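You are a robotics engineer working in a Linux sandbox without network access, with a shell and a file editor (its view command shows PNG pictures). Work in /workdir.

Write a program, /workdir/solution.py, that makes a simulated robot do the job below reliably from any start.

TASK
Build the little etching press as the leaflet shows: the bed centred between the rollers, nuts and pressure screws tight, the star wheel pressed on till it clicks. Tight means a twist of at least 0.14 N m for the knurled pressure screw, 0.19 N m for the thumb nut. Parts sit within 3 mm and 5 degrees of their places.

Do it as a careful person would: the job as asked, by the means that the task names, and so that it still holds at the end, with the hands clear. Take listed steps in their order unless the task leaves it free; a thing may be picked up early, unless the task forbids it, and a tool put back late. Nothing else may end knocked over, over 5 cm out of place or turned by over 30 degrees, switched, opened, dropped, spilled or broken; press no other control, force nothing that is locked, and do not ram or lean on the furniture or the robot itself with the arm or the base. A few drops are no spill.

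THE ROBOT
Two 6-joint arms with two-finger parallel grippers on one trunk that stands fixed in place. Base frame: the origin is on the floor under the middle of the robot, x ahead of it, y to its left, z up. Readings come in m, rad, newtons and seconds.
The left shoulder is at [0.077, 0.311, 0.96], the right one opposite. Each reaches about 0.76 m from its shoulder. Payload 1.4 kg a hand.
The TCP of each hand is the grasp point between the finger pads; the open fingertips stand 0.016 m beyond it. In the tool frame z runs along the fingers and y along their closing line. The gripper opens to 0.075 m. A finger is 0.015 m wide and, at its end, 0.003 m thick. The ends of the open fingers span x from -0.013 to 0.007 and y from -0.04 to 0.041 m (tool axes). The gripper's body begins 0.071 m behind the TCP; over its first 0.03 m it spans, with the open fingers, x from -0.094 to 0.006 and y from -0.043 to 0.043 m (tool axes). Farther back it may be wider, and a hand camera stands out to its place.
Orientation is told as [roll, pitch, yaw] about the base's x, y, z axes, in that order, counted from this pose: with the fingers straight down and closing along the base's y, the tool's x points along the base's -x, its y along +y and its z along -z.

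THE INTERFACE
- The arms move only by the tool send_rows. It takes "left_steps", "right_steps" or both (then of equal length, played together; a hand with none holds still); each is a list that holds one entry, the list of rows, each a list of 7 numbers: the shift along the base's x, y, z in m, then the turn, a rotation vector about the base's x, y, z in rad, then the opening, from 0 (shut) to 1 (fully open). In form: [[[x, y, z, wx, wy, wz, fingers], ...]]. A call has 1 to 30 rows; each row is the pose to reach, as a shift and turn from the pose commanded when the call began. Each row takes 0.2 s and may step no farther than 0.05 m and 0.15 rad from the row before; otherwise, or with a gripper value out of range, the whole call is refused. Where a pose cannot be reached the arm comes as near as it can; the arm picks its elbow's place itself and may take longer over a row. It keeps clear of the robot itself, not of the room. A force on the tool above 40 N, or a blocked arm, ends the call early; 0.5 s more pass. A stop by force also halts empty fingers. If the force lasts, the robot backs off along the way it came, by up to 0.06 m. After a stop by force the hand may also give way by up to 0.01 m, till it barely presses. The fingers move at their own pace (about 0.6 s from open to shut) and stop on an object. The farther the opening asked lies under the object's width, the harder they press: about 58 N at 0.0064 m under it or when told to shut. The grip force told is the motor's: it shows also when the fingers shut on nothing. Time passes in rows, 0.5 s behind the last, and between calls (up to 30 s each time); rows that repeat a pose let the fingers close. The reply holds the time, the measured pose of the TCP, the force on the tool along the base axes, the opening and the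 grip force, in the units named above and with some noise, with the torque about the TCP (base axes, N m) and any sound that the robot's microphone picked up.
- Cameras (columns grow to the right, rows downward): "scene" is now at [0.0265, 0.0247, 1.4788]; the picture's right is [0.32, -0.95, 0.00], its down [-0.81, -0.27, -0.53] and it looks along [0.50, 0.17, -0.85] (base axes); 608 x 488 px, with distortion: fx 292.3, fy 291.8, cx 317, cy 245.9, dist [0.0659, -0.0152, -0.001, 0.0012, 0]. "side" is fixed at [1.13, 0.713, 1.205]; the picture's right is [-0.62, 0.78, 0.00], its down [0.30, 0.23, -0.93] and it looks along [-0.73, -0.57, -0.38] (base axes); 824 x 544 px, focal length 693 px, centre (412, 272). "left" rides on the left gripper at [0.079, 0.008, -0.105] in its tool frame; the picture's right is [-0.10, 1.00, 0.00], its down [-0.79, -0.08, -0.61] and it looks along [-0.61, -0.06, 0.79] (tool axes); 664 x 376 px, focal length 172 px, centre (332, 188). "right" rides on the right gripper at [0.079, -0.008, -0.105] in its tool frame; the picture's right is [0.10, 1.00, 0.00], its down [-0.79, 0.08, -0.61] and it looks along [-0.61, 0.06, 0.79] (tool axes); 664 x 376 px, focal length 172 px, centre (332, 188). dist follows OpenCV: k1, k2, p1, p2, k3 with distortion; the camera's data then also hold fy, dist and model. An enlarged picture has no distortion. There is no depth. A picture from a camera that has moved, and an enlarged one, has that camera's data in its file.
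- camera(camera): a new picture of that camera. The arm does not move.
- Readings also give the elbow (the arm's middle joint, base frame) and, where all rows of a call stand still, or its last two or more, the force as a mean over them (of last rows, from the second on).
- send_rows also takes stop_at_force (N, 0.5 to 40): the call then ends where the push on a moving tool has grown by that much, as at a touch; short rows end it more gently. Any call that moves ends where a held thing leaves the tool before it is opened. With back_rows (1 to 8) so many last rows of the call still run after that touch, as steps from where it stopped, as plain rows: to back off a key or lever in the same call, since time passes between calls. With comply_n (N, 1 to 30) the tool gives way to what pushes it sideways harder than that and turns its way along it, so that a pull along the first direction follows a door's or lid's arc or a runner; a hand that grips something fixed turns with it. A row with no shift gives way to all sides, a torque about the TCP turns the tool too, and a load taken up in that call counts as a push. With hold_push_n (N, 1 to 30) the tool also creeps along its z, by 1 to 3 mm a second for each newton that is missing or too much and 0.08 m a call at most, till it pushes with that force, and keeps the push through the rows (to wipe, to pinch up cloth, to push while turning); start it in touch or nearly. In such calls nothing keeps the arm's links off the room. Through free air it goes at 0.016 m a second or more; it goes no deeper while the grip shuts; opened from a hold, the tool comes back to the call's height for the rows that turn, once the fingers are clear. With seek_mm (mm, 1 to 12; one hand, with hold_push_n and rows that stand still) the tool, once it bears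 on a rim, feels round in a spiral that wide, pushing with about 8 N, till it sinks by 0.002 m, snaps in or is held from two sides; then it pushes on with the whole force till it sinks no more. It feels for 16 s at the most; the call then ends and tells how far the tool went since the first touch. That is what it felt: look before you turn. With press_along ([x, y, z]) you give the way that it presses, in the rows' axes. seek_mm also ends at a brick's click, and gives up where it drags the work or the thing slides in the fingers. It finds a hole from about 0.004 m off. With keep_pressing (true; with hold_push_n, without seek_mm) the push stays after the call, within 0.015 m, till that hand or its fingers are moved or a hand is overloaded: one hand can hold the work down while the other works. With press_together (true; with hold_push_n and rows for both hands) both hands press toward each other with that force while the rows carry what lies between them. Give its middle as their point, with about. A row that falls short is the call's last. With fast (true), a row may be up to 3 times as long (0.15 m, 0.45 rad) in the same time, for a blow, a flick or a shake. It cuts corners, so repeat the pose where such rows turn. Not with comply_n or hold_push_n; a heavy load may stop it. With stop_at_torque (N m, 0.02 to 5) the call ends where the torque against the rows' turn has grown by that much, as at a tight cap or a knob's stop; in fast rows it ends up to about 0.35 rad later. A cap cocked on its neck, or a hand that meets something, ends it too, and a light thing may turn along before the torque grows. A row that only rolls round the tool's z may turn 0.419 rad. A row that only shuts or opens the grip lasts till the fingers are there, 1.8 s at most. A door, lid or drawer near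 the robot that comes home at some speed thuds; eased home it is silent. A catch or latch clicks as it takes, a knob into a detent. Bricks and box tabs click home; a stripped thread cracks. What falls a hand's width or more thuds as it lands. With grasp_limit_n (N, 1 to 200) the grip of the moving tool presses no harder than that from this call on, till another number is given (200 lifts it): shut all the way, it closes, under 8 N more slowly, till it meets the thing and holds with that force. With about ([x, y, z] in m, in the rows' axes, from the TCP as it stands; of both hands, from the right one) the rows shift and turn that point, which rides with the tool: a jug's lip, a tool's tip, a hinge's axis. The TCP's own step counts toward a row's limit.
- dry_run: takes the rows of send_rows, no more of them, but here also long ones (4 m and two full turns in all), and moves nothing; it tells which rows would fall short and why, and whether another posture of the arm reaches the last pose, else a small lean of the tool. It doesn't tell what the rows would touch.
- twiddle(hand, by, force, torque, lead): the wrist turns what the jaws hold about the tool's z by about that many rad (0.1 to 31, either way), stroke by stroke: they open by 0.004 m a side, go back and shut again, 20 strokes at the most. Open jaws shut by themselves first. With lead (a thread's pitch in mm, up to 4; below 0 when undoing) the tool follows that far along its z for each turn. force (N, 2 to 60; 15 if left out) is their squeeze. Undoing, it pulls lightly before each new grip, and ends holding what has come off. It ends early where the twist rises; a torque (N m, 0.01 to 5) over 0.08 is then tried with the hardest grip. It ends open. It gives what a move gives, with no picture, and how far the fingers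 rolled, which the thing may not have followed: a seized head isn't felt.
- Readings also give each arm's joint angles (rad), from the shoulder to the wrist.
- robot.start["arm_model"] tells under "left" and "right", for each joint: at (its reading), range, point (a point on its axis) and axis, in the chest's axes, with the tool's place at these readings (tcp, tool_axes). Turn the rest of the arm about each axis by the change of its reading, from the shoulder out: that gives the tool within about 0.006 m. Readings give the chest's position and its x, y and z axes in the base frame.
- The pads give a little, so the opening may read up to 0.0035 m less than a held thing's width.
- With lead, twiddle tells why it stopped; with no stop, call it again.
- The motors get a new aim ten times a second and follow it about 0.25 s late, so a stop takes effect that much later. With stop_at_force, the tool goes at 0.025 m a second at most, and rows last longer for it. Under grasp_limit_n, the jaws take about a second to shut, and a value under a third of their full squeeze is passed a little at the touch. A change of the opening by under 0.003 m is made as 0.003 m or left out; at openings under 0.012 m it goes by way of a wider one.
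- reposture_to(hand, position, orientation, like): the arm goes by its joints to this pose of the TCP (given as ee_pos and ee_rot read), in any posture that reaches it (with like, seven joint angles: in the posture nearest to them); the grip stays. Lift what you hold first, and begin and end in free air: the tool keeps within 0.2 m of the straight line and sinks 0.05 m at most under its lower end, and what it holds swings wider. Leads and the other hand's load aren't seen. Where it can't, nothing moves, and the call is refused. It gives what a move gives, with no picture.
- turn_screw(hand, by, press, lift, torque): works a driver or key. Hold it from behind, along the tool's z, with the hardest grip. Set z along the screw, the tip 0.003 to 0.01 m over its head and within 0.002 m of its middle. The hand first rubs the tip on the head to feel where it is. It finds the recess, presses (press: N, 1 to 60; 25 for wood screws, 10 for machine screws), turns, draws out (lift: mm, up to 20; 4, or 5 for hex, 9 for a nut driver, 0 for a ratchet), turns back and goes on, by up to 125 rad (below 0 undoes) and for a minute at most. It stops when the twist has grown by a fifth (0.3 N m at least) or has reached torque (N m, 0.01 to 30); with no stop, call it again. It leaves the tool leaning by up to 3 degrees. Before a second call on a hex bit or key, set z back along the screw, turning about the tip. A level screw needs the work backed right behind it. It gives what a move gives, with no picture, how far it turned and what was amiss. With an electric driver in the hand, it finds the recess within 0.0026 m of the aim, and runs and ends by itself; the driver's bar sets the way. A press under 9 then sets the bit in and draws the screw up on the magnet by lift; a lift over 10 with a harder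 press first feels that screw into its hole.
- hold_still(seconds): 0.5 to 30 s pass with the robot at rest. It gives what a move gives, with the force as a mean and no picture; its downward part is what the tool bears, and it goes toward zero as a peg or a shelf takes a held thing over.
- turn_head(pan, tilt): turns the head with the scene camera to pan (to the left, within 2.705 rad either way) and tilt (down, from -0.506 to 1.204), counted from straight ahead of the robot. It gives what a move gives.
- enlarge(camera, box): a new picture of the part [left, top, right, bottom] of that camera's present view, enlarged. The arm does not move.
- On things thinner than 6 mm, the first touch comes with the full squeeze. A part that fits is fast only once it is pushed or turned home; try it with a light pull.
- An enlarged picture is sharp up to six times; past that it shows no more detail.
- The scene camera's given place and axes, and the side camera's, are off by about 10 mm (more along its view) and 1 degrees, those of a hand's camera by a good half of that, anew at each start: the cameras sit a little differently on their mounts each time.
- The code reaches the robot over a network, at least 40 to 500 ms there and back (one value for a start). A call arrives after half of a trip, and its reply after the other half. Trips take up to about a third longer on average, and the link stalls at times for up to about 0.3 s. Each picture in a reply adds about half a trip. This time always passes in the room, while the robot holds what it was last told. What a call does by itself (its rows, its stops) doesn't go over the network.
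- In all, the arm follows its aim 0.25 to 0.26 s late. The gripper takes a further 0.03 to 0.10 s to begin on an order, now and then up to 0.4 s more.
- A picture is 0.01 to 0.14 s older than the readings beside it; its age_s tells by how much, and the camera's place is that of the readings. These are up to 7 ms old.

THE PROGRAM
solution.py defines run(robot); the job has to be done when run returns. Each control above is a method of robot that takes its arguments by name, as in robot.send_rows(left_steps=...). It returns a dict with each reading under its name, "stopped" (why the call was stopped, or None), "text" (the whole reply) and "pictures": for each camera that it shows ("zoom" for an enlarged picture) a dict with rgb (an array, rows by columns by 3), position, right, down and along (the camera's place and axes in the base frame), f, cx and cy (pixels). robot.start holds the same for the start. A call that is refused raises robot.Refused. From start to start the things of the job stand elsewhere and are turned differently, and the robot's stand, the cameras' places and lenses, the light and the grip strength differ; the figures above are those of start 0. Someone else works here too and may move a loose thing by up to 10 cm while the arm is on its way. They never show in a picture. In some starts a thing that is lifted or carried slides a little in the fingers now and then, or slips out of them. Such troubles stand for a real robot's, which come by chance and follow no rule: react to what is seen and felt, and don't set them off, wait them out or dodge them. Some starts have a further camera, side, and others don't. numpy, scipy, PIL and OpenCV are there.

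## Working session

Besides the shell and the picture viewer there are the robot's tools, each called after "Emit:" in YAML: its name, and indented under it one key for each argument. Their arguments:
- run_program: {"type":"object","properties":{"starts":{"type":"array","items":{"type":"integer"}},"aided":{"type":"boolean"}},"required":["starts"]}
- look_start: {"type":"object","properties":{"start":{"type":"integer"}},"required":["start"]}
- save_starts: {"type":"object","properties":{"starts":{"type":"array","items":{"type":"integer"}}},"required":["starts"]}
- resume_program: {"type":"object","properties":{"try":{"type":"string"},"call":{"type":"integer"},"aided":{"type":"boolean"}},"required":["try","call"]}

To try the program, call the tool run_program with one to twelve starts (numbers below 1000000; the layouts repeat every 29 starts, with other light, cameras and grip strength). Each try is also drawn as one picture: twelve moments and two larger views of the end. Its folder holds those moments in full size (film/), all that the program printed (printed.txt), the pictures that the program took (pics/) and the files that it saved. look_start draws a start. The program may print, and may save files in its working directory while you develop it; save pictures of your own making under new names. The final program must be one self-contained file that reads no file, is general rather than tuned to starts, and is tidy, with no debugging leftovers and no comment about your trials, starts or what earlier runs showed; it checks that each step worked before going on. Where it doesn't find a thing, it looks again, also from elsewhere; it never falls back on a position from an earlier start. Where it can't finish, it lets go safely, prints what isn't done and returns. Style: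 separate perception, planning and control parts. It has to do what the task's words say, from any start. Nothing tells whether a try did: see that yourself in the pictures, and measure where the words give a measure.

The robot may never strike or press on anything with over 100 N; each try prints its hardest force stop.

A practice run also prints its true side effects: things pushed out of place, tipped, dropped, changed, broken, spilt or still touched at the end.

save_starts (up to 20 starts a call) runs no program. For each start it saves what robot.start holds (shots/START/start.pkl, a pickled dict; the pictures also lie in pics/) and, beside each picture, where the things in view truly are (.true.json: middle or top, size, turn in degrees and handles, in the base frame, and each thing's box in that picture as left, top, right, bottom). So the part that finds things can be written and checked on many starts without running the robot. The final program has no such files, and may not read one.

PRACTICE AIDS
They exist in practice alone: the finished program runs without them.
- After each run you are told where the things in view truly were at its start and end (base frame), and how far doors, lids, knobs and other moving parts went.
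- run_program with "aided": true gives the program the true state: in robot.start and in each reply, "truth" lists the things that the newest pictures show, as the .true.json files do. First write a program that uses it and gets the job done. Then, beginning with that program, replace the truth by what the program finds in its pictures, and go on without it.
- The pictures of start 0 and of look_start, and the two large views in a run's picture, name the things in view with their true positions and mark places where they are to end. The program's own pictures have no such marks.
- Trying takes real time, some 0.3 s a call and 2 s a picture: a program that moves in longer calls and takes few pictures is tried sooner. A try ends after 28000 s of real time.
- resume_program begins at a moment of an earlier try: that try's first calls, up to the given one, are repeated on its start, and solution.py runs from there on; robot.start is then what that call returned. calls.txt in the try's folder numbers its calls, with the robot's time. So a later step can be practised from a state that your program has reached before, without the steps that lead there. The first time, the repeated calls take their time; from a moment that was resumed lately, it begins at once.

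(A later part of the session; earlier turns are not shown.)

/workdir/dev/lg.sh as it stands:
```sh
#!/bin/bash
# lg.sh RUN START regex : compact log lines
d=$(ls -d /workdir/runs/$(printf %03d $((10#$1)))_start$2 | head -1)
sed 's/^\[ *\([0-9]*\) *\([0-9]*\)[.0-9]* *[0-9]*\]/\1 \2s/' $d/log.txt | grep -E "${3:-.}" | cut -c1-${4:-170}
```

Emit:
run_program:
  starts: [146,147,148,149,150,151,152,153,154,155,156,157]

```text
start 146: the program ran to its end; ended at 1945 s after 1154 calls; force stops 0; side effects: none; picture: runs/056_start146/film.png
truly, at the start (base frame, m): press stand middle [0.525, 0.059, 0.825], turned -91.0 degrees; long drive roller middle [0.382, 0.364, 0.765], turned -11.0 degrees; short pressure roller middle [0.457, 0.347, 0.765], turned 150.0 degrees; press bed middle [0.486, 0.197, 0.751], turned -90.0 degrees; bearing block middle [0.328, -0.046, 0.754], turned 11.0 degrees; bridge middle [0.586, 0.512, 0.748], turned 154.0 degrees; bearing block middle [0.329, -0.405, 0.754], turned 56.0 degrees; bridge middle [0.615, 0.369, 0.748], turned -118.0 degrees; knurled pressure screw middle [0.578, -0.315, 0.768], turned -75.0 degrees; thumb nut middle [0.453, -0.193, 0.747], turned -99.0 degrees; thumb nut middle [0.355, -0.234, 0.747], turned -109.0 degrees; knurled pressure screw middle [0.593, -0.373, 0.768], turned -75.0 degrees; thumb nut middle [0.449, -0.269, 0.747], turned -60.0 degrees; thumb nut middle [0.517, -0.387, 0.747], turned 122.0 degrees; star wheel middle [0.57, -0.184, 0.754], turned -63.0 degrees; roller cradle middle [0.422, 0.361, 0.747], turned -111.0 degrees
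truly, at the end (base frame, m): press stand middle [0.525, 0.059, 0.825], turned -91.0 degrees; long drive roller middle [0.524, 0.049, 0.812], turned -1.0 degrees; short pressure roller middle [0.524, 0.059, 0.854], turned -1.0 degrees; press bed middle [0.524, 0.059, 0.841], turned -91.0 degrees; bearing block middle [0.525, 0.118, 0.874], turned -91.0 degrees; bridge middle [0.524, 0.0, 0.898], turned 89.0 degrees; bearing block middle [0.524, 0.001, 0.874], turned 89.0 degrees; bridge middle [0.525, 0.119, 0.898], turned -90.0 degrees; knurled pressure screw middle [0.524, 0.0, 0.914], turned -25.0 degrees; thumb nut middle [0.568, 0.0, 0.909], turned -68.0 degrees; thumb nut middle [0.569, 0.118, 0.909], turned -70.0 degrees; knurled pressure screw middle [0.525, 0.119, 0.914], turned -26.0 degrees; thumb nut middle [0.481, 0.119, 0.909], turned -54.0 degrees; thumb nut middle [0.48, 0.001, 0.909], turned 160.0 degrees; star wheel middle [0.523, -0.025, 0.812], turned 179.0 degrees; roller cradle middle [0.421, 0.361, 0.747], turned -111.0 degrees
trouble: the left arm was stopped on its way: stopped in row 7 (left hand): the held thing left the tool; the commanded pose is now the measured one
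the press is built

start 147: the program ran to its end; ended at 1879 s after 1090 calls; force stops 0; side effects: none; picture: runs/056_start147/film.png
truly, at the start (base frame, m): press stand middle [0.508, 0.079, 0.825], turned -81.0 degrees; long drive roller middle [0.481, 0.413, 0.765], turned 29.0 degrees; short pressure roller middle [0.549, 0.449, 0.765], turned -171.0 degrees; press bed middle [0.466, 0.244, 0.751], turned -95.0 degrees; bearing block middle [0.311, 0.165, 0.754], turned -104.0 degrees; bridge middle [0.629, 0.345, 0.748], turned -7.0 degrees; bearing block middle [0.339, 0.013, 0.754], turned 121.0 degrees; bridge middle [0.664, 0.225, 0.748], turned 45.0 degrees; knurled pressure screw middle [0.674, -0.113, 0.768], turned -128.0 degrees; thumb nut middle [0.381, -0.197, 0.747], turned 84.0 degrees; thumb nut middle [0.362, -0.082, 0.747], turned -114.0 degrees; knurled pressure screw middle [0.636, -0.16, 0.768], turned -128.0 degrees; thumb nut middle [0.327, -0.312, 0.747], turned -91.0 degrees; thumb nut middle [0.479, -0.323, 0.747], turned -57.0 degrees; star wheel middle [0.479, -0.101, 0.754], turned -174.0 degrees; roller cradle middle [0.513, 0.437, 0.747], turned -72.0 degrees
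truly, at the end (base frame, m): press stand middle [0.507, 0.079, 0.825], turned -81.0 degrees; long drive roller middle [0.509, 0.068, 0.812], turned 9.0 degrees; short pressure roller middle [0.508, 0.078, 0.854], turned -171.0 degrees; press bed middle [0.508, 0.079, 0.841], turned -81.0 degrees; bearing block middle [0.517, 0.021, 0.874], turned 99.0 degrees; bridge middle [0.516, 0.021, 0.898], turned -81.0 degrees; bearing block middle [0.498, 0.137, 0.874], turned 99.0 degrees; bridge middle [0.498, 0.136, 0.898], turned 99.0 degrees; knurled pressure screw middle [0.516, 0.021, 0.914], turned -86.0 degrees; thumb nut middle [0.56, 0.027, 0.909], turned 139.0 degrees; thumb nut middle [0.542, 0.144, 0.909], turned -56.0 degrees; knurled pressure screw middle [0.498, 0.136, 0.914], turned -100.0 degrees; thumb nut middle [0.473, 0.014, 0.909], turned -3.0 degrees; thumb nut middle [0.455, 0.13, 0.909], turned -15.0 degrees; star wheel middle [0.52, -0.004, 0.812], turned -171.0 degrees; roller cradle middle [0.512, 0.436, 0.747], turned -71.0 degrees
the press is built

start 148: the program ran to its end; ended at 1782 s after 1118 calls; force stops 0; side effects: none; picture: runs/056_start148/film.png
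truly, at the start (base frame, m): press stand middle [0.565, 0.089, 0.825], turned 79.0 degrees; long drive roller middle [0.343, 0.442, 0.765], turned -6.0 degrees; short pressure roller middle [0.42, 0.433, 0.765], turned 155.0 degrees; press bed middle [0.48, 0.281, 0.751], turned -99.0 degrees; bearing block middle [0.371, 0.142, 0.754], turned -155.0 degrees; bridge middle [0.541, 0.412, 0.748], turned 116.0 degrees; bearing block middle [0.684, -0.164, 0.754], turned 66.0 degrees; bridge middle [0.69, 0.28, 0.748], turned -136.0 degrees; knurled pressure screw middle [0.601, -0.246, 0.768], turned -58.0 degrees; thumb nut middle [0.341, -0.133, 0.747], turned -110.0 degrees; thumb nut middle [0.322, -0.19, 0.747], turned -122.0 degrees; knurled pressure screw middle [0.633, -0.297, 0.768], turned -58.0 degrees; thumb nut middle [0.35, -0.244, 0.747], turned -53.0 degrees; thumb nut middle [0.432, -0.265, 0.747], turned -86.0 degrees; star wheel middle [0.475, -0.106, 0.754], turned -78.0 degrees; roller cradle middle [0.383, 0.443, 0.747], turned -106.0 degrees
truly, at the end (base frame, m): press stand middle [0.565, 0.089, 0.825], turned 79.0 degrees; long drive roller middle [0.563, 0.079, 0.812], turned -11.0 degrees; short pressure roller middle [0.565, 0.088, 0.854], turned -10.0 degrees; press bed middle [0.565, 0.089, 0.841], turned -100.0 degrees; bearing block middle [0.576, 0.147, 0.874], turned -100.0 degrees; bridge middle [0.576, 0.148, 0.898], turned 80.0 degrees; bearing block middle [0.554, 0.031, 0.874], turned 80.0 degrees; bridge middle [0.553, 0.031, 0.898], turned -100.0 degrees; knurled pressure screw middle [0.576, 0.148, 0.914], turned -39.0 degrees; thumb nut middle [0.597, 0.023, 0.909], turned -46.0 degrees; thumb nut middle [0.619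, 0.139, 0.909], turned -59.0 degrees; knurled pressure screw middle [0.553, 0.031, 0.914], turned -6.0 degrees; thumb nut middle [0.533, 0.155, 0.909], turned 16.0 degrees; thumb nut middle [0.511, 0.039, 0.909], turned -86.0 degrees; star wheel middle [0.55, 0.006, 0.812], turned 169.0 degrees; roller cradle middle [0.383, 0.443, 0.747], turned -106.0 degrees
the press is built

start 149: the program ran to its end; ended at 1976 s after 1100 calls; force stops 0; side effects: none; picture: runs/056_start149/film.png
truly, at the start (base frame, m): press stand middle [0.475, 0.035, 0.825], turned -86.0 degrees; long drive roller middle [0.38, 0.364, 0.765], turned 8.0 degrees; short pressure roller middle [0.456, 0.374, 0.765], turned 169.0 degrees; press bed middle [0.485, 0.183, 0.751], turned -94.0 degrees; bearing block middle [0.391, -0.449, 0.754], turned 28.0 degrees; bridge middle [0.623, 0.455, 0.748], turned 160.0 degrees; bearing block middle [0.315, 0.012, 0.754], turned -49.0 degrees; bridge middle [0.677, 0.108, 0.748], turned 152.0 degrees; knurled pressure screw middle [0.565, -0.325, 0.768], turned -98.0 degrees; thumb nut middle [0.381, -0.229, 0.747], turned -61.0 degrees; thumb nut middle [0.43, -0.227, 0.747], turned -88.0 degrees; knurled pressure screw middle [0.557, -0.385, 0.768], turned -98.0 degrees; thumb nut middle [0.317, -0.247, 0.747], turned -120.0 degrees; thumb nut middle [0.473, -0.299, 0.747], turned 83.0 degrees; star wheel middle [0.563, -0.151, 0.754], turned -44.0 degrees; roller cradle middle [0.418, 0.375, 0.747], turned -92.0 degrees
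truly, at the end (base frame, m): press stand middle [0.474, 0.034, 0.825], turned -86.0 degrees; long drive roller middle [0.474, 0.024, 0.812], turned 4.0 degrees; short pressure roller middle [0.474, 0.036, 0.854], turned 4.0 degrees; press bed middle [0.474, 0.035, 0.841], turned -86.0 degrees; bearing block middle [0.478, -0.024, 0.874], turned 94.0 degrees; bridge middle [0.47, 0.093, 0.898], turned 94.0 degrees; bearing block middle [0.47, 0.094, 0.874], turned -86.0 degrees; bridge middle [0.478, -0.025, 0.898], turned 94.0 degrees; knurled pressure screw middle [0.47, 0.093, 0.914], turned -41.0 degrees; thumb nut middle [0.514, 0.096, 0.909], turned 1.0 degrees; thumb nut middle [0.426, 0.09, 0.909], turned -75.0 degrees; knurled pressure screw middle [0.478, -0.025, 0.914], turned -48.0 degrees; thumb nut middle [0.522, -0.021, 0.909], turned 174.0 degrees; thumb nut middle [0.434, -0.028, 0.909], turned 80.0 degrees; star wheel middle [0.479, -0.049, 0.812], turned -176.0 degrees; roller cradle middle [0.417, 0.375, 0.747], turned -92.0 degrees
the press is built

start 150: the program ran to its end; ended at 1987 s after 1121 calls; force stops 0; side effects: none; picture: runs/056_start150/film.png
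truly, at the start (base frame, m): press stand middle [0.544, 0.152, 0.825], turned -88.0 degrees; long drive roller middle [0.451, 0.44, 0.765], turned 15.0 degrees; short pressure roller middle [0.526, 0.459, 0.765], turned 176.0 degrees; press bed middle [0.542, 0.292, 0.751], turned -88.0 degrees; bearing block middle [0.378, -0.008, 0.754], turned 40.0 degrees; bridge middle [0.358, 0.377, 0.748], turned 18.0 degrees; bearing block middle [0.683, -0.039, 0.754], turned -37.0 degrees; bridge middle [0.686, 0.204, 0.748], turned 1.0 degrees; knurled pressure screw middle [0.713, -0.156, 0.768], turned -69.0 degrees; thumb nut middle [0.404, -0.098, 0.747], turned -101.0 degrees; thumb nut middle [0.559, -0.17, 0.747], turned -74.0 degrees; knurled pressure screw middle [0.734, -0.212, 0.768], turned -69.0 degrees; thumb nut middle [0.544, -0.257, 0.747], turned -67.0 degrees; thumb nut middle [0.601, -0.258, 0.747], turned -67.0 degrees; star wheel middle [0.55, -0.038, 0.754], turned -159.0 degrees; roller cradle middle [0.488, 0.456, 0.747], turned -85.0 degrees
truly, at the end (base frame, m): press stand middle [0.544, 0.126, 0.825], turned -87.0 degrees; long drive roller middle [0.545, 0.116, 0.812], turned 3.0 degrees; short pressure roller middle [0.545, 0.127, 0.854], turned 3.0 degrees; press bed middle [0.544, 0.127, 0.841], turned -88.0 degrees; bearing block middle [0.542, 0.186, 0.874], turned 93.0 degrees; bridge middle [0.541, 0.185, 0.898], turned 92.0 degrees; bearing block middle [0.547, 0.068, 0.874], turned -87.0 degrees; bridge middle [0.547, 0.068, 0.898], turned -87.0 degrees; knurled pressure screw middle [0.541, 0.185, 0.914], turned -37.0 degrees; thumb nut middle [0.586, 0.187, 0.909], turned -55.0 degrees; thumb nut middle [0.498, 0.183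, 0.909], turned -58.0 degrees; knurled pressure screw middle [0.547, 0.068, 0.914], turned -27.0 degrees; thumb nut middle [0.591, 0.069, 0.909], turned -44.0 degrees; thumb nut middle [0.503, 0.066, 0.909], turned -56.0 degrees; star wheel middle [0.548, 0.042, 0.812], turned -177.0 degrees; roller cradle middle [0.487, 0.456, 0.747], turned -85.0 degrees
trouble: the hand does not get to the bearing block
the press is built

start 151: the program ran to its end; ended at 2345 s after 1165 calls; force stops 0; side effects: none; picture: runs/056_start151/film.png
truly, at the start (base frame, m): press stand middle [0.445, 0.034, 0.825], turned -93.0 degrees; long drive roller middle [0.483, 0.375, 0.765], turned 24.0 degrees; short pressure roller middle [0.554, 0.404, 0.765], turned -176.0 degrees; press bed middle [0.448, 0.214, 0.751], turned -84.0 degrees; bearing block middle [0.374, -0.081, 0.754], turned -96.0 degrees; bridge middle [0.643, 0.162, 0.748], turned -162.0 degrees; bearing block middle [0.399, -0.412, 0.754], turned 57.0 degrees; bridge middle [0.686, 0.287, 0.748], turned 111.0 degrees; knurled pressure screw middle [0.519, -0.319, 0.768], turned -70.0 degrees; thumb nut middle [0.43, -0.195, 0.747], turned -113.0 degrees; thumb nut middle [0.438, -0.26, 0.747], turned -77.0 degrees; knurled pressure screw middle [0.54, -0.375, 0.768], turned -70.0 degrees; thumb nut middle [0.321, -0.222, 0.747], turned -73.0 degrees; thumb nut middle [0.37, -0.296, 0.747], turned -93.0 degrees; star wheel middle [0.552, -0.176, 0.754], turned -35.0 degrees; roller cradle middle [0.517, 0.395, 0.747], turned -76.0 degrees
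truly, at the end (base frame, m): press stand middle [0.445, 0.034, 0.825], turned -93.0 degrees; long drive roller middle [0.444, 0.023, 0.812], turned -3.0 degrees; short pressure roller middle [0.445, 0.035, 0.854], turned -2.0 degrees; press bed middle [0.446, 0.035, 0.841], turned -93.0 degrees; bearing block middle [0.442, -0.025, 0.874], turned -93.0 degrees; bridge middle [0.442, -0.026, 0.898], turned -93.0 degrees; bearing block middle [0.449, 0.093, 0.874], turned 87.0 degrees; bridge middle [0.448, 0.093, 0.898], turned 88.0 degrees; knurled pressure screw middle [0.442, -0.026, 0.914], turned -26.0 degrees; thumb nut middle [0.492, 0.09, 0.909], turned -77.0 degrees; thumb nut middle [0.404, 0.095, 0.909], turned -59.0 degrees; knurled pressure screw middle [0.448, 0.093, 0.914], turned -3.0 degrees; thumb nut middle [0.486, -0.027, 0.909], turned -161.0 degrees; thumb nut middle [0.398, -0.023, 0.909], turned -106.0 degrees; star wheel middle [0.441, -0.05, 0.812], turned 177.0 degrees; screw holder middle [0.524, -0.345, 0.75], turned -69.0 degrees
trouble: the thumb nut does not get tight
the press is built

start 152: the program ran to its end; ended at 2199 s after 1424 calls; force stops 0; side effects: none; picture: runs/056_start152/film.png
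truly, at the start (base frame, m): press stand middle [0.534, 0.077, 0.825], turned -87.0 degrees; long drive roller middle [0.377, 0.412, 0.765], turned 0.0 degrees; short pressure roller middle [0.453, 0.41, 0.765], turned 160.0 degrees; press bed middle [0.457, 0.244, 0.751], turned -102.0 degrees; bearing block middle [0.323, -0.235, 0.754], turned 115.0 degrees; bridge middle [0.609, 0.406, 0.748], turned -35.0 degrees; bearing block middle [0.593, -0.266, 0.754], turned 109.0 degrees; bridge middle [0.543, 0.556, 0.748], turned 55.0 degrees; knurled pressure screw middle [0.537, -0.223, 0.768], turned -91.0 degrees; thumb nut middle [0.381, -0.229, 0.747], turned -95.0 degrees; thumb nut middle [0.43, -0.145, 0.747], turned -83.0 degrees; knurled pressure screw middle [0.536, -0.283, 0.768], turned -91.0 degrees; thumb nut middle [0.384, -0.163, 0.747], turned -93.0 degrees; thumb nut middle [0.433, -0.318, 0.747], turned -83.0 degrees; star wheel middle [0.591, -0.115, 0.754], turned -178.0 degrees; screw holder middle [0.536, -0.253, 0.75], turned -91.0 degrees
truly, at the end (base frame, m): press stand middle [0.534, 0.073, 0.825], turned -90.0 degrees; long drive roller middle [0.534, 0.063, 0.812], turned 0.0 degrees; short pressure roller middle [0.534, 0.074, 0.854], turned 0.0 degrees; press bed middle [0.534, 0.075, 0.841], turned -90.0 degrees; bearing block middle [0.533, 0.133, 0.874], turned 90.0 degrees; bridge middle [0.534, 0.132, 0.898], turned -89.0 degrees; bearing block middle [0.534, 0.014, 0.874], turned 91.0 degrees; bridge middle [0.534, 0.014, 0.898], turned 91.0 degrees; knurled pressure screw middle [0.534, 0.132, 0.914], turned -20.0 degrees; thumb nut middle [0.489, 0.132, 0.909], turned -27.0 degrees; thumb nut middle [0.578, 0.014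, 0.909], turned -70.0 degrees; knurled pressure screw middle [0.534, 0.014, 0.914], turned -38.0 degrees; thumb nut middle [0.577, 0.132, 0.909], turned -48.0 degrees; thumb nut middle [0.49, 0.014, 0.909], turned 118.0 degrees; star wheel middle [0.534, -0.011, 0.812], turned -180.0 degrees; roller cradle middle [0.416, 0.417, 0.747], turned -100.0 degrees
trouble: the thumb nut is not where it was
trouble: the right arm was stopped on its way: stopped in row 6 (right hand): the held thing left the tool; the commanded pose is now the measured one
trouble: the thumb nut is not in the hand
the press is built

start 153: the program ran to its end; ended at 926 s after 458 calls; force stops 0; side effects: none; picture: runs/056_start153/film.png
truly, at the start (base frame, m): press stand middle [0.5, -0.031, 0.825], turned -92.0 degrees; long drive roller middle [0.374, 0.349, 0.765], turned -20.0 degrees; short pressure roller middle [0.446, 0.322, 0.765], turned 141.0 degrees; press bed middle [0.447, 0.137, 0.751], turned -97.0 degrees; bearing block middle [0.337, 0.014, 0.754], turned 77.0 degrees; bridge middle [0.564, 0.447, 0.748], turned -25.0 degrees; bearing block middle [0.329, -0.225, 0.754], turned -1.0 degrees; bridge middle [0.631, 0.16, 0.748], turned -154.0 degrees; knurled pressure screw middle [0.548, -0.365, 0.768], turned -77.0 degrees; thumb nut middle [0.391, -0.338, 0.747], turned 110.0 degrees; thumb nut middle [0.441, -0.328, 0.747], turned -96.0 degrees; knurled pressure screw middle [0.562, -0.423, 0.768], turned -77.0 degrees; thumb nut middle [0.448, -0.448, 0.747], turned -58.0 degrees; thumb nut middle [0.355, -0.395, 0.747], turned -98.0 degrees; star wheel middle [0.491, -0.203, 0.754], turned -46.0 degrees; roller cradle middle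 [0.413, 0.341, 0.747], turned -120.0 degrees
truly, at the end (base frame, m): press stand middle [0.5, -0.031, 0.825], turned -92.0 degrees; long drive roller middle [0.5, -0.042, 0.812], turned -2.0 degrees; short pressure roller middle [0.499, -0.032, 0.854], turned -2.0 degrees; press bed middle [0.5, -0.03, 0.841], turned -92.0 degrees; bearing block middle [0.107, -0.123, 0.059], turned -140.0 degrees; bridge middle [0.564, 0.447, 0.748], turned -25.0 degrees; bearing block middle [0.498, -0.09, 0.875], turned -92.0 degrees; bridge middle [0.631, 0.16, 0.748], turned -154.0 degrees; knurled pressure screw middle [0.548, -0.365, 0.768], turned -77.0 degrees; thumb nut middle [0.391, -0.338, 0.747], turned 110.0 degrees; thumb nut middle [0.441, -0.328, 0.747], turned -96.0 degrees; knurled pressure screw middle [0.562, -0.423, 0.768], turned -77.0 degrees; thumb nut middle [0.448, -0.448, 0.747], turned -58.0 degrees; thumb nut middle [0.355, -0.395, 0.747], turned -98.0 degrees; star wheel middle [0.491, -0.203, 0.754], turned -46.0 degrees; roller cradle middle [0.413, 0.341, 0.747], turned -120.0 degrees
trouble: the left arm was stopped on its way: stopped in row 7 (left hand): the held thing left the tool; the commanded pose is now the measured one
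trouble: the bearing block is not where it was
trouble: no bearing block is in sight

start 154: the program ran to its end; ended at 1847 s after 1098 calls; force stops 0; side effects: none; picture: runs/056_start154/film.png
truly, at the start (base frame, m): press stand middle [0.579, 0.079, 0.825], turned -85.0 degrees; long drive roller middle [0.388, 0.402, 0.765], turned 12.0 degrees; short pressure roller middle [0.463, 0.415, 0.765], turned 172.0 degrees; press bed middle [0.515, 0.232, 0.751], turned -88.0 degrees; bearing block middle [0.378, 0.037, 0.754], turned -92.0 degrees; bridge middle [0.768, 0.449, 0.748], turned -104.0 degrees; bearing block middle [0.371, -0.323, 0.754], turned 84.0 degrees; bridge middle [0.593, 0.475, 0.748], turned 39.0 degrees; knurled pressure screw middle [0.562, -0.208, 0.768], turned -80.0 degrees; thumb nut middle [0.465, -0.14, 0.747], turned 178.0 degrees; thumb nut middle [0.362, -0.207, 0.747], turned -97.0 degrees; knurled pressure screw middle [0.572, -0.267, 0.768], turned -80.0 degrees; thumb nut middle [0.429, -0.296, 0.747], turned -69.0 degrees; thumb nut middle [0.503, -0.267, 0.747], turned -70.0 degrees; star wheel middle [0.617, -0.098, 0.754], turned -1.0 degrees; roller cradle middle [0.425, 0.414, 0.747], turned -89.0 degrees
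truly, at the end (base frame, m): press stand middle [0.577, 0.082, 0.825], turned -83.0 degrees; long drive roller middle [0.579, 0.072, 0.812], turned 7.0 degrees; short pressure roller middle [0.577, 0.083, 0.854], turned 7.0 degrees; press bed middle [0.576, 0.082, 0.841], turned -83.0 degrees; bearing block middle [0.57, 0.14, 0.874], turned -83.0 degrees; bridge middle [0.584, 0.024, 0.898], turned -82.0 degrees; bearing block middle [0.585, 0.024, 0.874], turned 97.0 degrees; bridge middle [0.569, 0.14, 0.898], turned 97.0 degrees; knurled pressure screw middle [0.569, 0.14, 0.914], turned -24.0 degrees; thumb nut middle [0.628, 0.029, 0.909], turned -142.0 degrees; thumb nut middle [0.613, 0.146, 0.909], turned -54.0 degrees; knurled pressure screw middle [0.584, 0.024, 0.914], turned -34.0 degrees; thumb nut middle [0.541, 0.018, 0.909], turned -52.0 degrees; thumb nut middle [0.526, 0.135, 0.909], turned -56.0 degrees; star wheel middle [0.587, -0.001, 0.812], turned 7.0 degrees; roller cradle middle [0.424, 0.414, 0.747], turned -88.0 degrees
the press is built

start 155: the program ran to its end; ended at 1697 s after 1025 calls; force stops 0; side effects: none; picture: runs/056_start155/film.png
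truly, at the start (base frame, m): press stand middle [0.404, 0.039, 0.825], turned -98.0 degrees; long drive roller middle [0.293, 0.355, 0.765], turned -2.0 degrees; short pressure roller middle [0.37, 0.35, 0.765], turned 159.0 degrees; press bed middle [0.408, 0.192, 0.751], turned -92.0 degrees; bearing block middle [0.387, -0.415, 0.754], turned -73.0 degrees; bridge middle [0.642, 0.142, 0.748], turned -13.0 degrees; bearing block middle [0.611, -0.005, 0.754], turned 133.0 degrees; bridge middle [0.514, 0.361, 0.748], turned 113.0 degrees; knurled pressure screw middle [0.496, -0.293, 0.768], turned -99.0 degrees; thumb nut middle [0.262, -0.143, 0.747], turned -110.0 degrees; thumb nut middle [0.369, -0.285, 0.747], turned -92.0 degrees; knurled pressure screw middle [0.487, -0.352, 0.768], turned -99.0 degrees; thumb nut middle [0.292, -0.296, 0.747], turned -98.0 degrees; thumb nut middle [0.378, -0.366, 0.747], turned -62.0 degrees; star wheel middle [0.423, -0.147, 0.754], turned -50.0 degrees; roller cradle middle [0.333, 0.358, 0.747], turned -102.0 degrees
truly, at the end (base frame, m): press stand middle [0.404, 0.039, 0.825], turned -98.0 degrees; long drive roller middle [0.403, 0.028, 0.812], turned -8.0 degrees; short pressure roller middle [0.404, 0.038, 0.854], turned -5.0 degrees; press bed middle [0.404, 0.038, 0.841], turned 82.0 degrees; bearing block middle [0.396, -0.02, 0.875], turned -98.0 degrees; bridge middle [0.395, -0.019, 0.898], turned 82.0 degrees; bearing block middle [0.412, 0.098, 0.874], turned 82.0 degrees; bridge middle [0.413, 0.097, 0.898], turned 83.0 degrees; knurled pressure screw middle [0.413, 0.097, 0.914], turned -32.0 degrees; thumb nut middle [0.456, 0.091, 0.909], turned -40.0 degrees; thumb nut middle [0.368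, 0.103, 0.909], turned -34.0 degrees; knurled pressure screw middle [0.395, -0.019, 0.914], turned -40.0 degrees; thumb nut middle [0.439, -0.026, 0.909], turned -164.0 degrees; thumb nut middle [0.352, -0.013, 0.909], turned -63.0 degrees; star wheel middle [0.392, -0.044, 0.812], turned -8.0 degrees; roller cradle middle [0.332, 0.358, 0.747], turned -102.0 degrees
trouble: the hand does not get to the thumb nut
trouble: the right arm was stopped on its way: stopped in row 4 (right hand): the held thing left the tool; the commanded pose is now the measured one
the press is built

start 156: the program ran to its end; ended at 1985 s after 1104 calls; force stops 0; side effects: none; picture: runs/056_start156/film.png
truly, at the start (base frame, m): press stand middle [0.493, 0.095, 0.825], turned -99.0 degrees; long drive roller middle [0.478, 0.439, 0.765], turned -12.0 degrees; short pressure roller middle [0.553, 0.421, 0.765], turned 148.0 degrees; press bed middle [0.482, 0.248, 0.751], turned -91.0 degrees; bearing block middle [0.317, -0.195, 0.754], turned 46.0 degrees; bridge middle [0.728, 0.448, 0.748], turned -9.0 degrees; bearing block middle [0.315, 0.145, 0.754], turned 109.0 degrees; bridge middle [0.664, 0.262, 0.748], turned -21.0 degrees; knurled pressure screw middle [0.552, -0.258, 0.768], turned -70.0 degrees; thumb nut middle [0.338, -0.072, 0.747], turned -84.0 degrees; thumb nut middle [0.38, -0.214, 0.747], turned 157.0 degrees; knurled pressure screw middle [0.573, -0.314, 0.768], turned -70.0 degrees; thumb nut middle [0.391, -0.154, 0.747], turned 174.0 degrees; thumb nut middle [0.443, -0.204, 0.747], turned -61.0 degrees; star wheel middle [0.576, -0.097, 0.754], turned -45.0 degrees; roller cradle middle [0.518, 0.435, 0.747],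 turned -113.0 degrees
truly, at the end (base frame, m): press stand middle [0.493, 0.093, 0.825], turned -100.0 degrees; long drive roller middle [0.491, 0.083, 0.812], turned -10.0 degrees; short pressure roller middle [0.493, 0.092, 0.854], turned -10.0 degrees; press bed middle [0.493, 0.094, 0.841], turned -100.0 degrees; bearing block middle [0.503, 0.151, 0.874], turned 80.0 degrees; bridge middle [0.482, 0.034, 0.898], turned -100.0 degrees; bearing block middle [0.483, 0.035, 0.874], turned 80.0 degrees; bridge middle [0.503, 0.151, 0.898], turned -100.0 degrees; knurled pressure screw middle [0.503, 0.151, 0.914], turned -26.0 degrees; thumb nut middle [0.546, 0.144, 0.909], turned -20.0 degrees; thumb nut middle [0.44, 0.042, 0.909], turned 149.0 degrees; knurled pressure screw middle [0.482, 0.034, 0.914], turned -4.0 degrees; thumb nut middle [0.526, 0.027, 0.909], turned -152.0 degrees; thumb nut middle [0.46, 0.159, 0.909], turned -15.0 degrees; star wheel middle [0.478, 0.01, 0.812], turned 170.0 degrees; roller cradle middle [0.517, 0.435, 0.747], turned -112.0 degrees
the press is built

start 157: the program ran to its end; ended at 2010 s after 1160 calls; force stops 0; side effects: none; picture: runs/056_start157/film.png
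truly, at the start (base frame, m): press stand middle [0.56, 0.033, 0.825], turned 93.0 degrees; long drive roller middle [0.344, 0.372, 0.765], turned 8.0 degrees; short pressure roller middle [0.42, 0.381, 0.765], turned 169.0 degrees; press bed middle [0.486, 0.192, 0.751], turned -96.0 degrees; bearing block middle [0.534, -0.338, 0.754], turned 172.0 degrees; bridge middle [0.674, 0.351, 0.748], turned -143.0 degrees; bearing block middle [0.39, -0.098, 0.754], turned -33.0 degrees; bridge middle [0.538, 0.359, 0.748], turned 20.0 degrees; knurled pressure screw middle [0.643, -0.287, 0.768], turned -80.0 degrees; thumb nut middle [0.399, -0.193, 0.747], turned -16.0 degrees; thumb nut middle [0.316, -0.24, 0.747], turned -89.0 degrees; knurled pressure screw middle [0.654, -0.346, 0.768], turned -80.0 degrees; thumb nut middle [0.419, -0.378, 0.747], turned -102.0 degrees; thumb nut middle [0.373, -0.267, 0.747], turned 9.0 degrees; star wheel middle [0.532, -0.143, 0.754], turned -45.0 degrees; roller cradle middle [0.382, 0.383, 0.747], turned -92.0 degrees
truly, at the end (base frame, m): press stand middle [0.56, 0.033, 0.825], turned 93.0 degrees; long drive roller middle [0.56, 0.022, 0.812], turned 3.0 degrees; short pressure roller middle [0.56, 0.033, 0.854], turned 3.0 degrees; press bed middle [0.56, 0.034, 0.841], turned -88.0 degrees; bearing block middle [0.557, 0.092, 0.874], turned -87.0 degrees; bridge middle [0.563, -0.026, 0.898], turned -88.0 degrees; bearing block middle [0.563, -0.026, 0.874], turned -87.0 degrees; bridge middle [0.557, 0.092, 0.898], turned 93.0 degrees; knurled pressure screw middle [0.563, -0.026, 0.914], turned -37.0 degrees; thumb nut middle [0.601, 0.094, 0.909], turned 13.0 degrees; thumb nut middle [0.607, -0.024,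 0.909], turned -124.0 degrees; knurled pressure screw middle [0.557, 0.092, 0.914], turned -37.0 degrees; thumb nut middle [0.519, -0.028, 0.909], turned -96.0 degrees; thumb nut middle [0.513, 0.09, 0.909], turned 48.0 degrees; star wheel middle [0.564, -0.051, 0.812], turned 3.0 degrees; roller cradle middle [0.38, 0.383, 0.747], turned -92.0 degrees
trouble: the bearing block is not in the hand
trouble: the bearing block is not where it was
the press is built
```

```bash
cd /workdir; cp -r src src_056; dev/lg.sh 56 153 'TRANSFER|MISHAP|ADDED|DONE|STATE|width|lifted' | tail -30; echo; dev/lg.sh 56 157 'TRANSFER|MISHAP|ADDED|DONE|STATE|width|lifted' | sed -n 20,50p
```

```text
65 60s ADDED thumb nut [452.68, -334.69, 736.73] [0.0, 0.0, 0.0] 0.876
66 60s ADDED thumb nut [458.5, -455.54, 736.37] [0.0, 0.0, 0.0] 0.877
68 60s TRANSFER long drive roller left 1.271  [0.5, 0.44] tilt 16.732
78 87s width 0.035 [0.2, 0.0, 0.6]
79 89s lifted [1.4, 2.4, 1.9, -9.7, 8.4, -2.7] [0.7, -0.7, -5.1] [0.01, -0.02, 0.02] [-2.69, 7.9, -0.79, 5.58, -0.48, 1.37]
87 100s TRANSFER long drive roller left 1.108  None tilt 26.031
95 114s width 0.035 [1.5, 0.3, 0.8]
96 116s lifted [1.5, -2.9, 2.1, 8.9, 1.5, -4.7] [0.0, 0.0, -3.8] [0.02, 0.04, -0.01] [-0.27, 3.74, 4.4, 1.83, -0.02, 0.41]
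121 151s DONE long drive roller [0.0, 0.0]
121 151s TRANSFER bed right 0.938  None tilt 25.000
137 179s width 0.010 [0.2, 0.3, -0.3]
138 181s lifted [-2.1, -1.1, -0.3, 0.2, -2.0, -0.1] [1.0, 1.6, -2.8] [-0.02, 0.18, -0.03] [-0.55, 6.71, -16.77, 8.28, -0.9, -0.26]
160 209s DONE bed [0.0, 0.0]
160 209s TRANSFER short pressure roller left 0.883  None tilt 35.694
171 227s width 0.035 [0.7, 1.1, 0.0]
172 229s lifted [1.3, 1.7, 0.3, -5.4, 1.1, 2.3] [0.1, -0.1, -4.7] [0.0, 0.06, -0.01] [1.14, 0.75, 3.16, 2.46, 2.26, 1.45]
196 261s DONE short pressure roller [0.0, 0.0]
196 261s TRANSFER bearing block right 0.680  None tilt 15.000
205 279s width 0.022 [-0.1, -0.7, -0.7]
206 281s lifted [0.4, -0.1, 1.1, -5.7, -0.3, 0.9] [0.3, 1.3, -2.3] [0.0, 0.0, -0.03] [-1.68, 7.85, -4.7, 2.93, -1.97, -2.29]
224 304s DONE bearing block [0.0, -59.0]
224 304s TRANSFER bearing block left 0.572  None tilt 50.000
235 323s width 0.022 [0.3, -0.2, -0.5]
236 325s lifted [4.5, 3.1, 0.3, -7.3, 13.2, 6.1] [-0.5, -0.6, -1.7] [0.0, 0.03, -0.03] [-2.2, 3.2, 4.47, 8.79, -1.45, 0.69]
240 329s MISHAP the left arm was stopped on its way: stopped in row 7 (left hand): the held thing left the tool; the commanded pose is now the measured one 
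299 495s ADDED bearing block [341.49, -372.62, 738.99] [0.0, 0.0, 0.0] 0.855
299 495s TRANSFER bearing block right 0.484  None tilt 35.000
302 506s MISHAP the bearing block is not where it was 
381 714s MISHAP no bearing block is in sight 
458 925s MISHAP no bearing block is in sight 

110 147s width 0.010 [-0.7, 0.0, -0.6]
111 149s lifted [0.6, -2.3, 1.0, 9.4, -1.4, -4.2] [0.2, 0.1, -2.8] [0.02, 0.14, 0.01] [-0.81, 3.75, 0.38, 7.17, -1.95, -2.19]
138 185s DONE bed [0.0, 0.0]
138 185s TRANSFER short pressure roller left 0.872  None tilt 35.694
150 206s width 0.035 [0.4, 0.3, 0.2]
151 208s lifted [0.6, 1.4, 1.5, -11.5, -0.4, 6.9] [-0.4, 0.4, -4.5] [0.02, 0.02, 0.03] [-0.58, 9.5, -7.87, 11.66, 1.85, 0.13]
170 236s DONE short pressure roller [0.0, 0.0]
170 236s TRANSFER bearing block right 0.594  None tilt 50.000
178 254s width 0.022 [-0.2, -0.5, 0.1]
179 256s lifted [2.5, 0.3, 0.1, -3.1, 7.1, 3.4] [1.1, 0.3, -1.6] [-0.03, -0.02, -0.02] [-1.97, 3.86, -0.79, 6.34, -1.25, -2.16]
204 288s DONE bearing block [0.0, -59.0]
204 288s TRANSFER bearing block right 0.557  [0.44, -0.24] tilt 15.000
219 312s width 0.022 [1.6, 1.2, -0.3]
222 315s lifted [0.3, 2.2, 3.1, -11.5, 1.0, 1.8] [0.2, -1.2, 0.6] [0.01, 0.02, -0.02] [1.41, 6.84, -0.44, 5.16, 0.32, 0.04]
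222 315s MISHAP the bearing block is not in the hand 
231 325s ADDED bearing block [528.19, -318.1, 738.25] [0.0, 0.0, 0.0] 0.822
232 325s TRANSFER bearing block right 0.611  [0.44, -0.24] tilt 15.000
234 336s MISHAP the bearing block is not where it was 
242 346s ADDED bearing block [577.22, -246.16, 738.32] [0.0, 0.0, 0.0] 0.829
243 346s TRANSFER bearing block right 0.369 makeshift [0.44, -0.08] tilt 30.000
250 364s width 0.025 [0.7, -0.2, 0.0]
251 366s lifted [2.4, -0.4, 1.3, 3.7, 7.9, -2.8] [0.7, -0.4, -1.7] [0.0, -0.01, -0.01] [0.87, 5.47, -2.64, 6.32, 0.43, 0.0]
259 379s TRANSFER bearing block left 0.594  None tilt 50.000
270 400s width 0.022 [0.6, -0.3, 0.0]
271 402s lifted [6.0, 2.2, 1.8, -7.5, 17.7, 7.6] [-0.3, -0.1, -1.1] [-0.02, -0.02, 0.01] [-1.26, 9.52, -2.77, 13.61, -0.16, -0.64]
290 424s DONE bearing block [0.0, 59.0]
290 424s TRANSFER bridge left 0.986  None tilt 40.000
302 442s width 0.021 [-0.6, -0.7, -0.3]
303 444s lifted [2.9, -2.4, 4.2, 13.1, 0.2, -10.7] [0.6, -0.2, -1.6] [0.02, 0.01, 0.02] [0.89, 14.28, -5.69, 7.6, -0.9, 1.09]
330 478s DONE bridge [0.0, 59.0]
330 478s TRANSFER bridge left 0.220  None tilt 45.000
```

View /workdir/runs/056_start153/film.png

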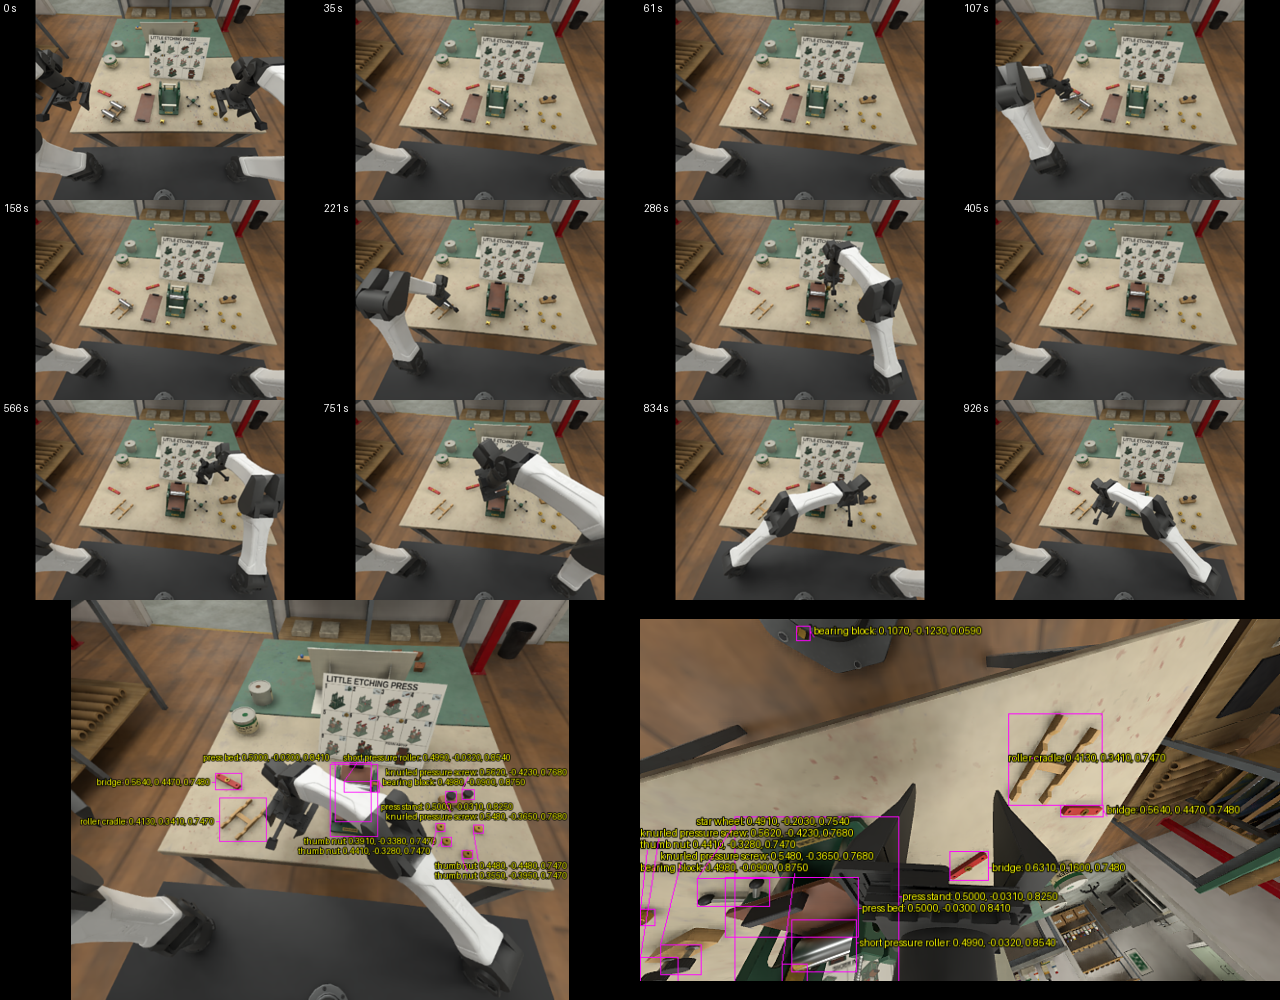

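```bash
cd /workdir; grep -n -E "^(23[4-9]|24[0-2]) " runs/056_start153/moves.txt | cut -c1-260; grep -E "^(29[89]|30[0-2]) " runs/056_start153/log.txt | cut -c1-200 | tail -22; sed -n 234,242p runs/056_start153/calls.txt | cut -c1-200
```

```text
136:234 l 2 1 q   947   555  2328  -408  2111   486 | step     0     0     0     0    -9   -11 | err    -1     0    -0     0    -4    -1 | bias     1     1    -0     6    -0    -1
137:235 l 3 0 q   948   555  2328  -410  2114   487 | step     0     0     0     0     0     0 | err     0     1     0    -2     3     0 | bias     1     1    -0     6    -0    -1
138:236 l 7 1 q   944   412  2319  -241  2112   486 | step    -1  -146   -14   160    -1    -1 | err    -2     3     4     9    -1     1 | bias     2     0    -2     3    -0    -1
139:240 l 12 1 q   793   292  1663   523  2076   442 | step  -290   118  -778   617   -61   -66 | err   138  -239   123   148    25    22 | bias     2     0    -2     3    -0    -1
140:241 l 2 0 q   794   291  1663   525  2076   443 | step     0     0     0     0     0     0 | err     1    -1    -0     1     1     1 | bias     2     0    -2     3    -0    -1
141:242 l 3 0 q   794   291  1664   524  2075   442 | step     0     0     0     0     0     0 | err     0    -0     1    -1    -1    -2 | bias     2     0    -2     3    -0    -1
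234 321.8 s send_rows
235 323.0 s send_rows
236 325.1 s send_rows
237 325.2 s enlarge
238 327.5 s send_rows
239 328.2 s reposture_to
240 329.0 s reposture_to
241 330.0 s send_rows
242 331.3 s send_rows
```

```bash
cd /workdir; cat src/k_arm.py
```

```text
# ======================================================================================
# Control: one soft arm with friction in its joints
# ======================================================================================
STIFFNESS = np.array([80.0, 80.0, 80.0, 10.0, 10.0, 10.0])
FRICTION_LAG = np.array([0.006, 0.004, 0.006, 0.007, 0.01, 0.008])
LAG_BY_LEVER, SAG_BY_LEVER = np.array([0, 0.047, 0.022, 0.055, 0.08, 0]), np.array([0, 0.014, 0.013, 0.06, 0.1, 0])
HAND_CENTRE = np.array([-0.044, 0, -0.1])
DRAG = np.array([0, 0, 0, 0.13, 0.13, 0.13])
ROW_TIME, MOST_BIAS = 0.2, 0.02
SHOULDER_JOINT = np.eye(6)[1]
SCATTER = np.array([0.0025, 0.004, 0.0045, 0.0035, 0.0025, 0.002])
JOINT_SETS = [np.array(chosen) for chosen in itertools.product((False, True), repeat=6)][1:]


class Arm:
    """Follows postures. Each aim leads its posture by the joint's friction, by what the load bends it, and
    by the time (DRAG) that the wrist's joints trail the others."""

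    def __init__(self, robot, hand, calibration):
        self.robot, self.hand, self.calibration = robot, hand, calibration
        self.bias, self.lead = np.zeros(6), np.zeros(6)
        self.load, self.held, self.grip = (np.zeros(3), 0.0), None, None
        self.other, self.stopped = None, None
        self._read(robot.start)
        self.command, self.opening = read_pose(robot.start, hand), self.width

    def _read(self, reply):
        self.reply, self.q = reply, joint_angles(self.hand, read_pose(reply, self.hand))
        self.width, self.heard = reply[self.hand + "_gripper_width"], str(reply.get("heard", ""))
        self.force, self.moment = (np.array(reply[self.hand + key]) for key in ("_contact_force", "_moment"))

    @property
    def chain(self):
        return self.calibration.chain(self.hand)

    @property
    def tool(self):
        return self.chain.tool(self.q)

    def reaches(self, tool):
        return self.chain.margin(self.chain.joints(tool)) > 0

    def _play(self, poses, openings, **options):
        """Sends commanded poses as rows; tells whether all of them ran."""
        rows, last = [], self.command
        for m, opening in zip(poses, openings):
            distance, angle = apart(last, m)
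            count = int(max(distance / 0.049, angle / 0.147) / (3 if options.get("fast") else 1)) + 1
            rows += [(step, opening) for step in between(last, m, np.arange(1, count + 1) / count)]
            last = m
        for first in range(0, len(rows), 30):
            batch, origin = rows[first:first + 30], self.command
            steps = [np.r_[m[:3, 3] - origin[:3, 3], rotvec(m[:3, :3] @ origin[:3, :3].T),
                           np.clip(opening / FULL_OPENING, 0, 1)].tolist() for m, opening in batch]
            self._read(self.robot.send_rows(**{self.hand + "_steps": [steps]}, **options))
            self.command, self.opening = batch[-1]
            self.stopped = self.reply["stopped"] or ("out of reach" if "out of reach" in self.reply["text"] else None)
            if self.stopped:
                self.anchor_both()
                return False
        return True

    def anchor_both(self):
        """A stop leaves both arms' commanded poses unknown, so the poses that they are in are commanded anew."""
        reply = self.reply
        for arm in (self, self.other):
            arm._read(reply)
            arm.command, heard = read_pose(reply, arm.hand), arm.heard
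            place, turn, joints = (reply[arm.hand + key] for key in ("_ee_pos", "_ee_rot", "_joint angles"))
            with contextlib.suppress(self.robot.Refused):
                reply = self.robot.reposture_to(hand=arm.hand, position=place, orientation=turn, like=joints)
            arm._read(reply)
            arm.heard += heard

    def bend(self, q, point, force, moment=(0, 0, 0)):
        """How far the aims must lead for the tool to exert this force at a point of its own, and this moment."""
        return self.chain.jacobian(q, point).T @ np.r_[force, moment] / STIFFNESS

    def follow(self, postures, opening=None, lead=0.0, free=True, hold=1, **options):
        """Goes through the postures, one a row. lead is added to the aims; free means that nothing is touched."""
        postures = within_limits(np.array(list(postures) + [postures[-1]] * hold))
        ways, way, anchor = [], np.zeros(6), self.q
        for q in postures:
            going = np.abs(q - anchor) > 0.0012
            way, anchor = np.where(going, np.sign(q - anchor), way), np.where(going, q, anchor)
            ways.append(way)
        point, weight = self.load
        levers = np.array([self.chain.jacobian(q, HAND_CENTRE)[2] for q in postures])
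        sag = SAG_BY_LEVER * levers + np.array([self.bend(q, point, weight * EZ) for q in postures])
        lag = (FRICTION_LAG + LAG_BY_LEVER * np.abs(levers)) * np.array(ways)
        lead = np.concatenate([lead, np.repeat(lead[-1:], hold, 0)]) if np.ndim(lead) == 2 else lead
        speeds = np.zeros_like(postures)
        speeds[:-1] = (postures[1:] - np.r_[[self.q], postures[:-2]][:len(postures) - 1]) / (2 * ROW_TIME)
        aims = within_limits(postures + self.bias + lag + DRAG * speeds + sag + lead)
        opening, self.lead = self.opening if opening is None else opening, np.broadcast_to(lead, aims.shape)[-1]
        ran = self._play(tool_pose(self.hand, aims), np.broadcast_to(opening, len(aims)), **options)
        if ran and free and "leant on" not in self.reply["text"] and self.chain.margin(postures[-1]) > 0.1:
            lesson = np.clip(postures[-1] - self.q, -0.012, 0.012) * np.abs(way)
            self.bias = np.clip(self.bias + (0.35 if len(postures) < 9 else 0.15) * lesson, -MOST_BIAS, MOST_BIAS)
        return ran

    def glide(self, path, pace=0.04, **options):
        """Goes along a path at up to pace metres a row, easing in and out."""
        path = np.array(path)
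        run = path_lengths(self.chain, path)
        count = int(run[-1] / pace) + 3
        speeds = np.minimum(np.minimum(np.arange(1, count + 1) / 2, np.arange(count, 0, -1) / 4), 1)
        while speeds.sum() * pace < run[-1]:
            speeds = np.insert(speeds, np.argmax(speeds), 1)
        return self.follow(resampled(path, run, run[-1] * np.cumsum(speeds) / speeds.sum()), **options)

    def straight(self, goal, pace=0.015, **options):
        return self.glide(self.chain.joints(between(self.tool, goal, np.linspace(0, 1, 9))), pace, **options)

    def press(self, goal, point, force, rows=3, **options):
        """Goes the short way to a tool pose and bears on what is there with a force at a point of the tool."""
        shares = np.arange(1, rows + 1)[:, None] / rows
        q = self.chain.joints(goal)
        lead = self.lead + shares * (self.bend(q, point, force) - self.lead)
        return self.follow(self.q + shares * (q - self.q), lead=lead, free=False, **options)

    def dipped(self, tool, point, drop):
        """The tool pose after the shoulder alone has let a point of the tool sink: the steadiest way down."""
        q = self.chain.joints(tool)
        return self.chain.tool(q - SHOULDER_JOINT * drop / self.chain.jacobian(q, point)[2, 1])

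    def nudge(self, goal, point, slack):
        """One correction toward a tool pose by those joints that help more than their scatter harms.

        slack tells how much each of the point's shifts and the tool's turns matters; false if none helps."""
        now = self.tool
        error = slack @ np.r_[apply(goal, point) - apply(now, point), rotvec(goal[:3, :3] @ now[:3, :3].T)]
        slopes = slack @ self.chain.jacobian(self.q, point)
        best = max(error @ error, 1.0) * 0.9, None
        for chosen in JOINT_SETS:
            some, step = slopes[:, chosen], np.zeros(6)
            step[chosen] = np.linalg.solve(some.T @ some + np.eye(chosen.sum()) / 0.05 ** 2, some.T @ error)
            cost = ((error - slopes @ step) ** 2).sum() + 0.5 * ((some * SCATTER[chosen]) ** 2).sum()
            if cost < best[0] and np.abs(step[chosen]).min() > 0.0013:
                best = cost, step
        if error @ error < 1 or best[1] is None:
            return False
        self.follow([self.q + 0.6 * best[1], self.q + best[1]])
        return True

    def settle(self, goal, point, slack, tries=5):
        for _ in range(tries):
            if not self.nudge(goal, point, slack):
                break

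    def set_fingers(self, opening, **options):
        """Moves the fingers while the joints rest."""
        rows = int(abs(opening - self.width) / 0.02) + 2
        return self.follow([self.q] * rows, opening, free=False, hold=0, **options)


def slackness(shifts, turns_, axes=np.eye(3)):
    """Weights for nudge from the errors (mm, degrees) that may stay along and about the axes."""
    sizes = np.r_[np.array(shifts) / 1000, np.array(turns_) * DEG]
    return np.kron(np.eye(2), axes[:3, :3].T) / sizes[:, None]
```

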